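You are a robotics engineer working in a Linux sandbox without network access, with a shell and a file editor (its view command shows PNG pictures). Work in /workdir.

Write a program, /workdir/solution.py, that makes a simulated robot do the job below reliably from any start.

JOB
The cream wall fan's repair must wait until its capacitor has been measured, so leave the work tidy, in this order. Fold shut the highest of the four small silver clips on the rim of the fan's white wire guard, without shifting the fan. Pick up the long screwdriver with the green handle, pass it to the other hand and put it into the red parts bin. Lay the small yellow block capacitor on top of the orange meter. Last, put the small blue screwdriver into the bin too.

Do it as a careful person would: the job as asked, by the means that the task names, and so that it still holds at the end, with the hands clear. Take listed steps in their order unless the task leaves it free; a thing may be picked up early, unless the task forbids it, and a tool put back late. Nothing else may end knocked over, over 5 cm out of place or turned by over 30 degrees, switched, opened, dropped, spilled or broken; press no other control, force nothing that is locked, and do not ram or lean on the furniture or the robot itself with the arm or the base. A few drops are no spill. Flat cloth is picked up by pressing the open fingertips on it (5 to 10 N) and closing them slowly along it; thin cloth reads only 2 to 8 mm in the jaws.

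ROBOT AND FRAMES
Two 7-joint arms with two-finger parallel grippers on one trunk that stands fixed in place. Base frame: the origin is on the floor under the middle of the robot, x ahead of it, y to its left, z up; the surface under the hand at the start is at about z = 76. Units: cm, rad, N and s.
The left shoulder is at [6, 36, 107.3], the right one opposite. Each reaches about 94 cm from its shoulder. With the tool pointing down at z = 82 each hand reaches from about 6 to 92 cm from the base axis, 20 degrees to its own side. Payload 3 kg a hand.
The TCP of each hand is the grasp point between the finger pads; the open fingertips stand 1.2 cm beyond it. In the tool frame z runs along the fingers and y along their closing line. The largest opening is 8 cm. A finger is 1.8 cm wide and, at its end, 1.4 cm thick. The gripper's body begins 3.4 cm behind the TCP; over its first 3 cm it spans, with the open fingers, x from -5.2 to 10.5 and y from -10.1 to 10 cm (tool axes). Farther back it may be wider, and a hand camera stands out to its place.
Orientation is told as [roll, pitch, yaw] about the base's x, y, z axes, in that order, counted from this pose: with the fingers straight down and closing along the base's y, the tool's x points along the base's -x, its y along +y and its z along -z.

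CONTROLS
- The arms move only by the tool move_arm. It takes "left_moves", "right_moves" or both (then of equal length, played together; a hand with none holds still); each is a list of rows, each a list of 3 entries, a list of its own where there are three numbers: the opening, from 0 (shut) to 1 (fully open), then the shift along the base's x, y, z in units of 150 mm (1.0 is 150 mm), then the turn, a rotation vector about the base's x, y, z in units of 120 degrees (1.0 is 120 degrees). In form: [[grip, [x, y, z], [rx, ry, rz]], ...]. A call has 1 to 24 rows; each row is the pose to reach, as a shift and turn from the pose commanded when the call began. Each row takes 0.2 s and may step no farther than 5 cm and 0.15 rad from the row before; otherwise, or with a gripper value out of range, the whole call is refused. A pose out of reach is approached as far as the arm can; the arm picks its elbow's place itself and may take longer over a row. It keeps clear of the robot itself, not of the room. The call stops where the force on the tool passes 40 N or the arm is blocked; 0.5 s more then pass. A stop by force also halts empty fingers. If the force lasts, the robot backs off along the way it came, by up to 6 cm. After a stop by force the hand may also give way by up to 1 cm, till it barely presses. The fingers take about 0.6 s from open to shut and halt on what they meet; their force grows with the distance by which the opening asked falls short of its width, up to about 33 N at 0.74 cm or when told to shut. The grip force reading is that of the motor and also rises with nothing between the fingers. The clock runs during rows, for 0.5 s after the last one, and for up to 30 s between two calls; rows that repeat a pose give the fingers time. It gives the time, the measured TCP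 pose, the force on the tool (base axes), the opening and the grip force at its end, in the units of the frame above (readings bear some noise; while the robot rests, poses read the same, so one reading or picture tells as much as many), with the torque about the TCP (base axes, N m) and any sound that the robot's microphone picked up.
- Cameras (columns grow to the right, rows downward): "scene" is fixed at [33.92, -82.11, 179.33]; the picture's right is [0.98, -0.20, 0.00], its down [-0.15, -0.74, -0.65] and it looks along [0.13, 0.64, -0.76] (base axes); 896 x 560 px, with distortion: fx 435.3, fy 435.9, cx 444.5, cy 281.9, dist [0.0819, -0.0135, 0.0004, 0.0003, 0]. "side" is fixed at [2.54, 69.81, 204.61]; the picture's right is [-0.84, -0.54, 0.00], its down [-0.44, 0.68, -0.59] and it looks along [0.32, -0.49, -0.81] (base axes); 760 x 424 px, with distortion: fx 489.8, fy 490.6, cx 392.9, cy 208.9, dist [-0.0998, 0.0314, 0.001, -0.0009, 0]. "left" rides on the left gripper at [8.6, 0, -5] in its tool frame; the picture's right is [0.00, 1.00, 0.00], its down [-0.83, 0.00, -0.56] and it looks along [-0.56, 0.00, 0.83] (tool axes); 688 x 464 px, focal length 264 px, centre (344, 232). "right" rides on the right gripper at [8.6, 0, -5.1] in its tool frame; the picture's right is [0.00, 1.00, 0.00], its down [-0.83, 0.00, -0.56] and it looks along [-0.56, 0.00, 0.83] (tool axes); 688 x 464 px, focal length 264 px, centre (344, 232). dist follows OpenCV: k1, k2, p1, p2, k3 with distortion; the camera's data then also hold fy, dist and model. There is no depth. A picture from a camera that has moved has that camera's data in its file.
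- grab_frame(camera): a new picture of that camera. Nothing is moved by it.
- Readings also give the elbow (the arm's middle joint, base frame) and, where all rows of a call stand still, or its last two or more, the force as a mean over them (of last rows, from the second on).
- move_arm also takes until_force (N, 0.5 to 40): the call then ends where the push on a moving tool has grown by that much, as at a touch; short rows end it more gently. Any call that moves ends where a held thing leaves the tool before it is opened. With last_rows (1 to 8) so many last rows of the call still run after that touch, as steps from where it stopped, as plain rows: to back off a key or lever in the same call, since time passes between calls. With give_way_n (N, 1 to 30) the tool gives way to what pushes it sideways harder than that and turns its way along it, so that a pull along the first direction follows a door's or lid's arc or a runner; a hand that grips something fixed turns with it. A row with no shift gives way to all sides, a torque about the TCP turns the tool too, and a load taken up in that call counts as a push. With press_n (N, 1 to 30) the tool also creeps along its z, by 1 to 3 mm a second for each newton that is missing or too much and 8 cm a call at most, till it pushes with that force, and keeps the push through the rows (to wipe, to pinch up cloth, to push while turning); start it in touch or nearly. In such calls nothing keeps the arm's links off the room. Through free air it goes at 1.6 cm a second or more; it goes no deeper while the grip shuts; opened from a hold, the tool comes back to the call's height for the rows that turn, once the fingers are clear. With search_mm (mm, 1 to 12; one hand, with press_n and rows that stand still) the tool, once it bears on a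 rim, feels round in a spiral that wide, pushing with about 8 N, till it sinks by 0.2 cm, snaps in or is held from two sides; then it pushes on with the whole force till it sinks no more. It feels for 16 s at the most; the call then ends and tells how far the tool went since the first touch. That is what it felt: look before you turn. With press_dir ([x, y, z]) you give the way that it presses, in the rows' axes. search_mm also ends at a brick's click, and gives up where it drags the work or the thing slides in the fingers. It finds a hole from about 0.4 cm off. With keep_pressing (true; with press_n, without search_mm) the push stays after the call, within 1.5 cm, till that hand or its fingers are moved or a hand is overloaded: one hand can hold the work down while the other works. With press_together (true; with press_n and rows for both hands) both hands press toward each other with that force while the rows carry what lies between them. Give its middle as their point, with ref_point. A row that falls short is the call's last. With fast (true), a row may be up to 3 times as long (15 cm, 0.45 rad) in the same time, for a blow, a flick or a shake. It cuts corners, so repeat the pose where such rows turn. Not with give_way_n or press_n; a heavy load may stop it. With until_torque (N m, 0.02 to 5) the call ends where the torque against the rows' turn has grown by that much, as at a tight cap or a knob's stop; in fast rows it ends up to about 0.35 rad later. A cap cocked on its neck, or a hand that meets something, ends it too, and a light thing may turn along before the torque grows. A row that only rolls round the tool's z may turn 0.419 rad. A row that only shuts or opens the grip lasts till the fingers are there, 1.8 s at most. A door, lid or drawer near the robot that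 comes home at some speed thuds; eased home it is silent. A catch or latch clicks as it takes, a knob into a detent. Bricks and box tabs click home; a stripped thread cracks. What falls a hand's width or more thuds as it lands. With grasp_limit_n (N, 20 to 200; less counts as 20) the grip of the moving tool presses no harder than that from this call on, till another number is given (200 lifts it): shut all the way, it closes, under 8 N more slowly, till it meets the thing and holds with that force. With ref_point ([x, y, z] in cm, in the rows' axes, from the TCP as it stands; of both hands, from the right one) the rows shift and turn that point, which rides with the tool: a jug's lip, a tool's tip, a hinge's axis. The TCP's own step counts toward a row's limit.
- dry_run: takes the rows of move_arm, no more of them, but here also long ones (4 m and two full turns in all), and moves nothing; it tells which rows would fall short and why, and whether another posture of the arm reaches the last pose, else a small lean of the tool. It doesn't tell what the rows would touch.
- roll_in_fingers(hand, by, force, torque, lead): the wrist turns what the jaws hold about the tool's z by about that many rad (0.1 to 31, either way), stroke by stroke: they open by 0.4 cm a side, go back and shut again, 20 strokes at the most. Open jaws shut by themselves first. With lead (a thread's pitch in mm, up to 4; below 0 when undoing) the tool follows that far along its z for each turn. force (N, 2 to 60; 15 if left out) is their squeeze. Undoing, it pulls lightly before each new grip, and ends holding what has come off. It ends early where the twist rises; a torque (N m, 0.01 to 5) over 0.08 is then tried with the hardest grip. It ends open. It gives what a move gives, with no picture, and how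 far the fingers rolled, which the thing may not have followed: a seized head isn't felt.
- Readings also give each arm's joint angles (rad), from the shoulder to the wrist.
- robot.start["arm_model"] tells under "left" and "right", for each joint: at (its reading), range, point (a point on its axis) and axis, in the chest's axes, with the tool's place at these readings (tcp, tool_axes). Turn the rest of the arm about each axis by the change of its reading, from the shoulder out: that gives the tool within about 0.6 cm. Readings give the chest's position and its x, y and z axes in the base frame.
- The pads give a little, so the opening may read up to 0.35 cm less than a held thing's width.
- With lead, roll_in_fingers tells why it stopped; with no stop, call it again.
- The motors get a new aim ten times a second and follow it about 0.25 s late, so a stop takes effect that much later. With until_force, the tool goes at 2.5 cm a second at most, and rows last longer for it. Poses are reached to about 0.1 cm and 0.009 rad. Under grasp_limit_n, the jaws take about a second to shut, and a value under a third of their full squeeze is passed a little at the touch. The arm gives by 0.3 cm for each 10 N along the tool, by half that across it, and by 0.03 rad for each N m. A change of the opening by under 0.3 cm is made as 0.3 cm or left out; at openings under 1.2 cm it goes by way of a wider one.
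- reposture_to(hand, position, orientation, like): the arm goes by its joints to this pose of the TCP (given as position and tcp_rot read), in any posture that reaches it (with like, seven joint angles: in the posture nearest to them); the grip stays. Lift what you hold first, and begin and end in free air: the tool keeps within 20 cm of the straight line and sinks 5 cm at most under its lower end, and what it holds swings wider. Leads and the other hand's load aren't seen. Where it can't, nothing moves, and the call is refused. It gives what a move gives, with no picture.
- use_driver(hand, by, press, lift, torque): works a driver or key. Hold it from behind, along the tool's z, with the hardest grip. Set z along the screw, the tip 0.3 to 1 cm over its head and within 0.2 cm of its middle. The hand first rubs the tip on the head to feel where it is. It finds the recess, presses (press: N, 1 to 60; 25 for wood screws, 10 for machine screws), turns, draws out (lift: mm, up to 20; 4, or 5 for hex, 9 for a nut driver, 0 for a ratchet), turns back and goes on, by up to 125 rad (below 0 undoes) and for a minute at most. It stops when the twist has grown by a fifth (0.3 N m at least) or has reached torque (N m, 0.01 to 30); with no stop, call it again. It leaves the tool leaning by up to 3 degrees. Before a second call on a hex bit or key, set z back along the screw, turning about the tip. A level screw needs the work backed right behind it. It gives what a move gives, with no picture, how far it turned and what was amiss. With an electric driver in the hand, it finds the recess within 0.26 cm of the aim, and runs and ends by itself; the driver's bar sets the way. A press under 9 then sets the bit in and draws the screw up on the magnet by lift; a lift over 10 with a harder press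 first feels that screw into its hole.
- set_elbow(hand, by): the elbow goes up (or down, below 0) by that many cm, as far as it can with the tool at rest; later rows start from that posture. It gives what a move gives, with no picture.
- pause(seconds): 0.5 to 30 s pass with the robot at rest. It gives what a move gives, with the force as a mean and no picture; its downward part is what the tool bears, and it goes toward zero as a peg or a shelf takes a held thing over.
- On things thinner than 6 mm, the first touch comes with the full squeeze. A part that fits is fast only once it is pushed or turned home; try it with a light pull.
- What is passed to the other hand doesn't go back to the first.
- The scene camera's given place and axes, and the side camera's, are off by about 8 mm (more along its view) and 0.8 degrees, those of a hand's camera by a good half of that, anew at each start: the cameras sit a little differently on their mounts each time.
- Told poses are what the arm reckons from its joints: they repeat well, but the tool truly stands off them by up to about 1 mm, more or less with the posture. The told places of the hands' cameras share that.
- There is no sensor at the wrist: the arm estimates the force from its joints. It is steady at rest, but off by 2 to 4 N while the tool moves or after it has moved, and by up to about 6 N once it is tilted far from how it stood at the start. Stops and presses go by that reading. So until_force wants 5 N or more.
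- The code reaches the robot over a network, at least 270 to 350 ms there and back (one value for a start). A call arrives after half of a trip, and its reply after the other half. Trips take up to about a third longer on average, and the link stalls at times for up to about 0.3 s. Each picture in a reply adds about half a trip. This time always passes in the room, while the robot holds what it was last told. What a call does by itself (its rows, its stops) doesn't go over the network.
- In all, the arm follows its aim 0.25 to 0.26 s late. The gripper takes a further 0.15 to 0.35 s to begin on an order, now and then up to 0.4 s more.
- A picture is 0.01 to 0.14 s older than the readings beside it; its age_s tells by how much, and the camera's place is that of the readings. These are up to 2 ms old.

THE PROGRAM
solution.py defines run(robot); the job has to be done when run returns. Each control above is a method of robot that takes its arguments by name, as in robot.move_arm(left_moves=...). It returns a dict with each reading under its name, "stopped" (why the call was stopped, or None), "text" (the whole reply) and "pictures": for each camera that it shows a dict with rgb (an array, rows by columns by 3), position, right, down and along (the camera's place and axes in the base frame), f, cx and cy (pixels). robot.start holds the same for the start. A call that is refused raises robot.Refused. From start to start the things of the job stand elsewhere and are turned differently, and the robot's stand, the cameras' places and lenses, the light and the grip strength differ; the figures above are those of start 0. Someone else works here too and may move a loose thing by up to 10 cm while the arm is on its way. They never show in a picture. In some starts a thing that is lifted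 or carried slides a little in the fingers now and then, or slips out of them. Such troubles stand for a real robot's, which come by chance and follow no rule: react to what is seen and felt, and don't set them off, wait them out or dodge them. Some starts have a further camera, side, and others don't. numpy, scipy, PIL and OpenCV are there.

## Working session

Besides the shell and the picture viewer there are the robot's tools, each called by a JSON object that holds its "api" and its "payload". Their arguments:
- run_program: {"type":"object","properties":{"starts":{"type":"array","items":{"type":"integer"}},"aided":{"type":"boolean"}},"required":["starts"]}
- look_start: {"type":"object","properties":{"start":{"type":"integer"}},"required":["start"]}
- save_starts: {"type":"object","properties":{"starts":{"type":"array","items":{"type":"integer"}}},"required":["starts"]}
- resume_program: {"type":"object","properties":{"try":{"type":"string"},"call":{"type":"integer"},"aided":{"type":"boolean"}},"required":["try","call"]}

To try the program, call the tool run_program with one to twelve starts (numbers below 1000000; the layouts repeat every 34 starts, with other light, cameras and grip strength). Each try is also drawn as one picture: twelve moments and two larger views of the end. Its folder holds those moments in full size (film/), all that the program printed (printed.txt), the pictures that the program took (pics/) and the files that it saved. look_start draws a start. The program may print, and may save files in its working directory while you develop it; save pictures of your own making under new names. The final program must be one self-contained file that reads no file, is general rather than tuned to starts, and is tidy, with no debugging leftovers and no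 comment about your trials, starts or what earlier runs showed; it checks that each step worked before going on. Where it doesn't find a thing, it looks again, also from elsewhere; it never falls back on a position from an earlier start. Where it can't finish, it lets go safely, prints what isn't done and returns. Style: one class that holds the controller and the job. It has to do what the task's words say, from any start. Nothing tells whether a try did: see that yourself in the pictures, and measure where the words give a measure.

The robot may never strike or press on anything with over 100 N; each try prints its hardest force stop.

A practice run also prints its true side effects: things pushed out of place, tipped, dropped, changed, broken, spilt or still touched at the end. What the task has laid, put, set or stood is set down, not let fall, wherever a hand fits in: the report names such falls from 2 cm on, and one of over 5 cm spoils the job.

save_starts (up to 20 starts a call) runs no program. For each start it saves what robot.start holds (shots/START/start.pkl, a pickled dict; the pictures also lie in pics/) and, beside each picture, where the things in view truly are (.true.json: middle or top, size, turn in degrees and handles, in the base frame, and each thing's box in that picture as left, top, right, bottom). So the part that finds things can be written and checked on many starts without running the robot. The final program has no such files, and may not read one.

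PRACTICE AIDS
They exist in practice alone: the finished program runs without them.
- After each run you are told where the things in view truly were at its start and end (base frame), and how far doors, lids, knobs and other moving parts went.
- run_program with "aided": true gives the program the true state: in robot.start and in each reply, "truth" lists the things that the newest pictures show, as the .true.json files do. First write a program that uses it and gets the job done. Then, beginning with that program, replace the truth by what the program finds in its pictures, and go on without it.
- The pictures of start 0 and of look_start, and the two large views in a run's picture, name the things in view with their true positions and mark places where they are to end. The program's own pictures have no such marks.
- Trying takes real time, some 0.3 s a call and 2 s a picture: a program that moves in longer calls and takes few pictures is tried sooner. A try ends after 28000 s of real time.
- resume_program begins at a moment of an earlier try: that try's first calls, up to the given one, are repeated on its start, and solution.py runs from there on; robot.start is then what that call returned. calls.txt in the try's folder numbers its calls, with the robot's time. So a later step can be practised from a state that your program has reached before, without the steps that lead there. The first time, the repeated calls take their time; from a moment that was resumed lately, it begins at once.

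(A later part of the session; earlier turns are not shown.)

View /workdir/v/a.png

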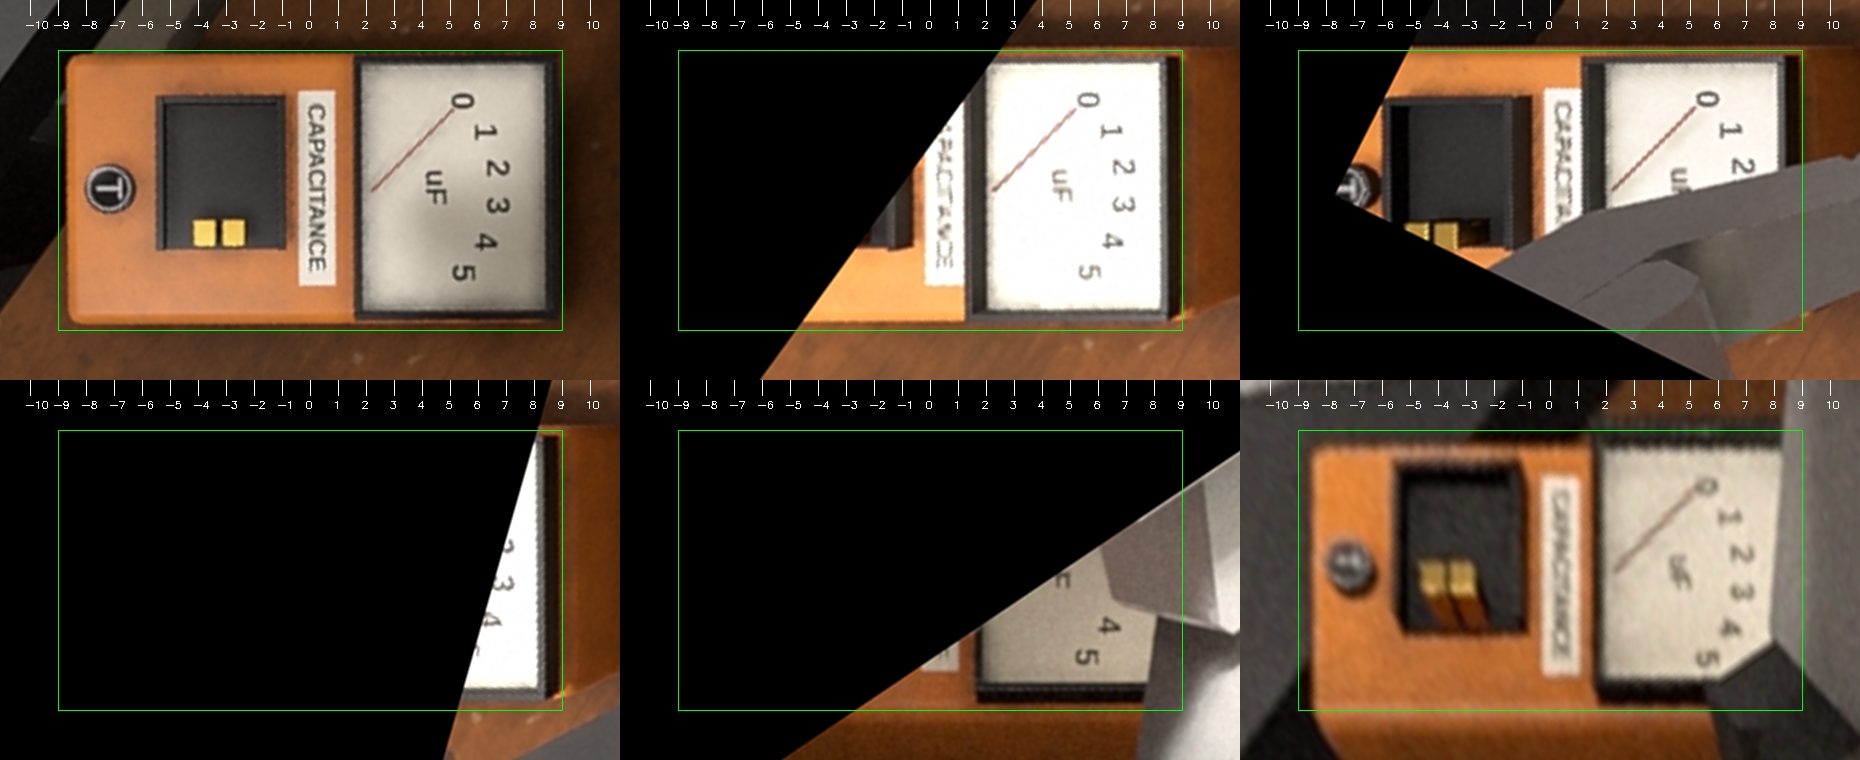

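View /workdir/v/b.png

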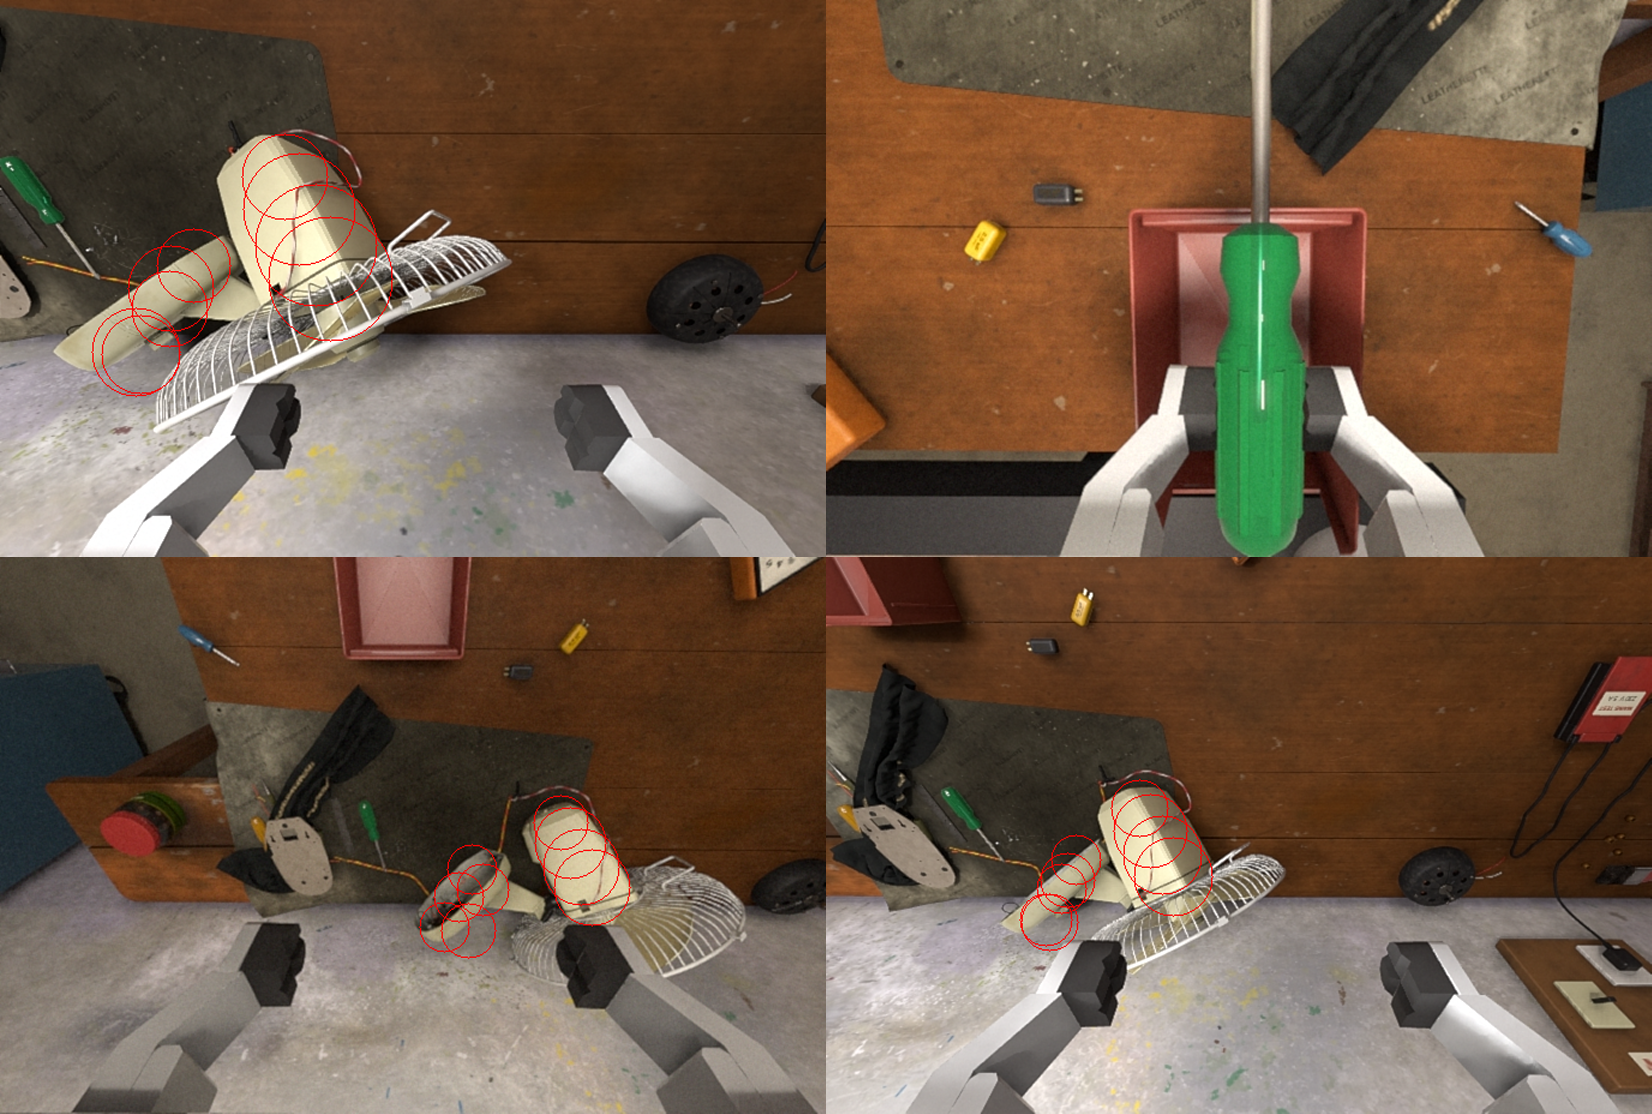

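```bash
cd /workdir; ls; cat lib0.py; cat sfm.py; cat dv.py mont.py tr.py
```

```text
cal0.pkl
dv.py
fan0.pkl
fan1.pkl
fanfit.py
fanview.py
lib0.py
mont.py
pics
runs
sfm.py
shots
solution.py
start0
summ.py
t1.py
t2.py
t3.py
tr.py
v
import numpy as np, cv2, pickle, time
from scipy.spatial.transform import Rotation as Rot
R0=np.diag([-1.,1,-1])
def unit(v): v=np.asarray(v,float); return v/np.linalg.norm(v)
def frame(z,x):
    z=unit(z); x=np.asarray(x,float); x=unit(x-z*(x@z)); return np.c_[x,np.cross(z,x),z]
def rpy(r,p,y): return Rot.from_euler('xyz',[r,p,y],degrees=True).as_matrix()@R0
CAMP=np.array([8.6,0,-5.05]); CAMR=np.c_[[0,1,0],[-0.8276,0,-0.5614],[-0.5614,0,0.8276]]
def lookpose(eye,target,down):
    a=unit(np.asarray(target,float)-eye); d=np.asarray(down,float); d=unit(d-a*(d@a)); r=np.cross(d,a)
    R=np.c_[r,d,a]@CAMR.T
    R=Rot.from_matrix(R).as_matrix()
    return np.asarray(eye)-R@CAMP,R
class B:
    def __init__(s,robot):
        s.r=robot; s.last=robot.start; s.grip={h:min(1,robot.start[h+'_grip_width']/8) for h in('left','right')}; s.n=0
        s.truth={t['name']:t for t in (robot.start.get('truth') or [])} if isinstance(robot.start.get('truth'),list) else robot.start.get('truth')
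    def pose(s,h):
        return np.array(s.last[h+'_position']),Rot.from_euler('xyz',s.last[h+'_tcp_rot']).as_matrix()@R0
    def rows(s,h,p,R,g,step=4.5,ang=0.14,n=None):
        p0,Ra=s.pose(h); d=np.asarray(p,float)-p0; w=Rot.from_matrix(R@Ra.T).as_rotvec()
        n=n or max(1,int(np.ceil(max(np.linalg.norm(d)/step,np.linalg.norm(w)/ang))))
        return [[g,list(d*k/n/15),list(w*k/n/np.radians(120))] for k in range(1,n+1)]
    def go(s,h,p=None,R=None,g=None,step=4.5,ang=0.14,**kw):
        p=s.pose(h)[0] if p is None else p; R=s.pose(h)[1] if R is None else R
        if g is not None: s.grip[h]=g
        for it in range(5):
            rows=s.rows(h,p,R,s.grip[h],step,ang)
            s.last=s.r.move_arm(**{h+'_moves':rows[:24]},**kw)
            if s.last['stopped'] or len(rows)<=24: break
        q,Q=s.pose(h)
        print('go',h,np.round(p,1),'err',np.round(q-p,2),round(Rot.from_matrix(Q@R.T).magnitude(),3),'F',s.last[h+'_wrist_force'],'w',s.last[h+'_grip_width'],s.last['stopped'],'t',s.last['clock'])
        return s.last
    def pic(s,cam,name):
        r=s.r.grab_frame(camera=cam); p=r['pictures'][cam]
        pickle.dump((p,{k:v for k,v in r.items() if k!='pictures'}),open(name+'.pkl','wb'))
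        cv2.imwrite(name+'.png',p['rgb'][...,::-1]); return r
def skew(w): return np.array([[0,-w[2],w[1]],[w[2],0,-w[0]],[-w[1],w[0],0]])
class Arm:
    def __init__(s,start,h):
        m=start['arm_model'][h]; C=np.array(start['chest axes']).T; o=np.array(start['chest position'])
        s.at=np.array(m['at']); s.lim=np.array(m['range']); s.P=np.array(m['point'])@C.T+o
        s.A=np.array([unit(a) for a in m['axis']])@C.T; s.tcp=C@m['tcp']+o
        s.R=Rot.from_matrix(C@np.array(m['tool_axes']).T).as_matrix()
        s.K=[skew(a) for a in s.A]; s.K2=[k@k for k in s.K]
    def fk(s,q):
        R=np.eye(3); t=np.zeros(3); P=np.empty((7,3)); A=np.empty((7,3))
        for i,d in enumerate(q-s.at):
            P[i]=R@s.P[i]+t; A[i]=R@s.A[i]
            R=R@(np.eye(3)+np.sin(d)*s.K[i]+(1-np.cos(d))*s.K2[i]); t=P[i]-R@s.P[i]
        return R@s.tcp+t,R@s.R,P,A
    def ik1(s,p,R,q):
        q=np.array(q,float); mid=s.lim.mean(1); half=np.ptp(s.lim,axis=1)/2
        for it in range(60):
            t,Q,P,A=s.fk(q)
            e=np.r_[(p-t)/30,Rot.from_matrix(R@Q.T).as_rotvec()]
            J=np.r_[np.cross(A,t-P).T/30,A.T]
            Ji=J.T@np.linalg.inv(J@J.T+1e-3*np.eye(6))
            u=(q-mid)/half; g=-2*u**9; g[2]-=0.5*q[2]; g[4]-=0.03*q[4]
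            dq=Ji@e; 
            if it<45:
                n=np.linalg.svd(J)[2][-1]; dq+=0.6*n*(n@g)
            m=np.abs(dq).max()
            q=np.clip(q+dq*min(1,0.4/(m+1e-9)),s.lim[:,0]+0.02,s.lim[:,1]-0.02); q[3]=max(q[3],0.47)
            if m<5e-4: break
        t,Q,P,A=s.fk(q)
        err=np.linalg.norm(p-t)+30*Rot.from_matrix(R@Q.T).magnitude()
        return q,err
    def ik(s,p,R):
        best=None
        for q7 in(0.5,-2.2):
            q=s.at.copy(); q[1]=0.3; q[2]=0; q[6]=q7
            q,err=s.ik1(np.asarray(p,float),R,q)
            c=err*10+(((q-s.lim.mean(1))/(np.ptp(s.lim,axis=1)/2))**8).sum()+0.3*q[2]**2
            if best is None or c<best[0]: best=(c,q,err)
        return best[1],best[2]
def swing(b,h,p,R):
    q,err=b.arms[h].ik(p,R)
    try:
        b.last=b.r.reposture_to(hand=h,position=[float(v) for v in p],orientation=[float(v) for v in Rot.from_matrix(R@R0).as_euler('xyz')],like=[float(v) for v in q])
    except b.r.Refused as e:
        print('refused',h,np.round(p,1),np.round(q,2),round(err,2),e); return False
    t,Q=b.pose(h)
    print('swing',h,np.round(p,1),'ikerr',round(err,2),'err',np.round(t-p,2),round(Rot.from_matrix(Q@R.T).magnitude(),3),'dq',np.round(np.array(b.last[h+'_joint angles'])-q,2),b.last['stopped'],b.last['clock'])
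    return True
def setup(robot):
    b=B(robot); b.arms={h:Arm(robot.start,h) for h in('left','right')}; return b
def tilt(yaw,pitch=0,roll=0):
    return Rot.from_euler('ZYX',[yaw,pitch,roll],degrees=True).as_matrix()@R0
from dv import *
from lib0 import *
from scipy.optimize import least_squares
import itertools
def corr(p,c):
    M=np.c_[p['right'],p['down'],p['along']]; M=Rot.from_matrix(M).as_matrix()
    q=dict(p); N=M@Rot.from_rotvec(c[3:6]).as_matrix()
    q['position']=p['position']+M@c[:3]; q['right'],q['down'],q['along']=N.T; return q
def ray(p,u):
    u=np.asarray(u,float); return p['along']+((u[...,:1]-p['cx'])*p['right']+(u[...,1:]-p['cy'])*p['down'])/p['f']
def onz(p,u,z):
    d=ray(p,u); return p['position']+d*((z-p['position'][2])/d[...,2:])
def calib(P,ctr,res=0.08,half=22):
    g=np.arange(-half,half,res); X,Y=np.meshgrid(g+ctr[0],g+ctr[1],indexing='ij'); W=np.stack([X,Y,X*0+76],-1)
    c=np.zeros(7)
    for rnd,sr in enumerate((18,5)):
        O=[];V=[]
        for p in P:
            u=proj(corr(p,c),W).astype('f4'); im=np.log(p['rgb'].astype('f4').sum(2)+10)
            o=cv2.remap(im,u[...,0],u[...,1],cv2.INTER_CUBIC); o=cv2.GaussianBlur(o,(0,0),1)-cv2.GaussianBlur(o,(0,0),6)
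            O.append(o); V.append((u[...,0]>20)&(u[...,0]<668)&(u[...,1]>20)&(u[...,1]<285))
        obs=[];h=14
        for i,j in itertools.combinations(range(len(P)),2):
            pts=cv2.goodFeaturesToTrack(O[i],150,0.001,14,mask=(V[i]&V[j]).astype('u1'),blockSize=7)
            if pts is None: continue
            for x,y in pts[:,0].astype(int):
                if min(x,y)<h+sr+1 or max(x,y)>len(g)-h-sr-2: continue
                m=cv2.matchTemplate(O[j][y-h-sr:y+h+sr+1,x-h-sr:x+h+sr+1],O[i][y-h:y+h+1,x-h:x+h+1],cv2.TM_CCOEFF_NORMED)
                _,v,_,(a,b)=cv2.minMaxLoc(m)
                if v<0.75 or min(a,b)==0 or max(a,b)==2*sr: continue
                da=0.5*(m[b,a-1]-m[b,a+1])/(m[b,a-1]-2*m[b,a]+m[b,a+1]); db=0.5*(m[b-1,a]-m[b+1,a])/(m[b-1,a]-2*m[b,a]+m[b+1,a])
                A=W[y,x]; Bq=A+np.array([b+db-sr,a+da-sr,0])*res
                obs.append((i,j,*proj(corr(P[i],c),A),*proj(corr(P[j],c),Bq)))
        obs=np.array(obs)
        def f(c):
            Q=[corr(p,c) for p in P]; r=np.zeros((len(obs),2))
            for k,q in enumerate(Q):
                m=obs[:,0]==k; r[m]+=onz(q,obs[m,2:4],76+c[6])[:,:2]
                m=obs[:,1]==k; r[m]-=onz(q,obs[m,4:6],76+c[6])[:,:2]
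            return r.ravel()
        s=least_squares(f,c,loss='cauchy',f_scale=0.06); c=s.x
        print(len(obs),np.round(c[:3],3),np.round(np.degrees(c[3:6]),2),'dz',round(c[6],3),'med',np.median(np.abs(s.fun)))
    return c
if __name__=='__main__':
    out={}
    for h,ctr in(('left',(52,45)),('right',(48,8))):
        P=[load(f)[0] for f in sorted(glob.glob(f'runs/005_start0/cal_{h}*.pkl'))]
        out[h]=calib(P,ctr)
    pickle.dump(out,open('cal0.pkl','wb'))
import pickle,numpy as np,cv2,json,glob
from mont import mont
def proj(p,X):
    X=np.asarray(X,float); d=X-p['position']; z=d@p['along']; x=d@p['right']/z; y=d@p['down']/z
    if p.get('dist') is not None:
        k1,k2,p1,p2,k3=p['dist']; r2=x*x+y*y; g=1+k1*r2+k2*r2*r2+k3*r2**3
        x,y=x*g+2*p1*x*y+p2*(r2+2*x*x),y*g+p1*(r2+2*y*y)+2*p2*x*y
    return np.stack([p['cx']+p['f']*x,p['cy']+p.get('fy',p['f'])*y],-1)
def crop(p,X,half=30,s=8,marks=(),lines=()):
    u=proj(p,X); im=p['rgb'][...,::-1]
    x0,y0=int(u[0])-half,int(u[1])-half
    im=cv2.copyMakeBorder(im,500,500,500,500,cv2.BORDER_CONSTANT)[y0+500:y0+500+2*half,x0+500:x0+500+2*half]
    im=cv2.resize(im,None,fx=s,fy=s,interpolation=cv2.INTER_CUBIC)
    f=lambda M:tuple(int(v) for v in (proj(p,M)-[x0,y0]+0.5)*s)
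    for M,c in marks: cv2.circle(im,f(M),3,c,-1)
    for A,Bb,c in lines: cv2.line(im,f(A),f(Bb),c,1)
    return im
def load(f): return pickle.load(open(f,'rb'))
import sys,cv2,numpy as np
def mont(files,cols,out,scale=1.0,labels=None):
    ims=[cv2.imread(f) if isinstance(f,str) else f for f in files]
    ims=[cv2.resize(i,None,fx=scale,fy=scale,interpolation=cv2.INTER_AREA if scale<1 else cv2.INTER_CUBIC) for i in ims]
    h=max(i.shape[0] for i in ims);w=max(i.shape[1] for i in ims)
    rows=(len(ims)+cols-1)//cols
    M=np.zeros((rows*h,cols*w,3),np.uint8)
    for k,i in enumerate(ims):
        r,c=divmod(k,cols);M[r*h:r*h+i.shape[0],c*w:c*w+i.shape[1]]=i
        if labels: cv2.putText(M,str(labels[k]),(c*w+4,r*h+16),0,0.55,(0,255,255),2)
    cv2.imwrite(out,M)
import json,glob,numpy as np
def truths(s):
    T={}
    for f in glob.glob(f'shots/{s}/pics/*.true.json'):
        for t in json.load(open(f))['things']: T[t['name']]=t
    return T
```

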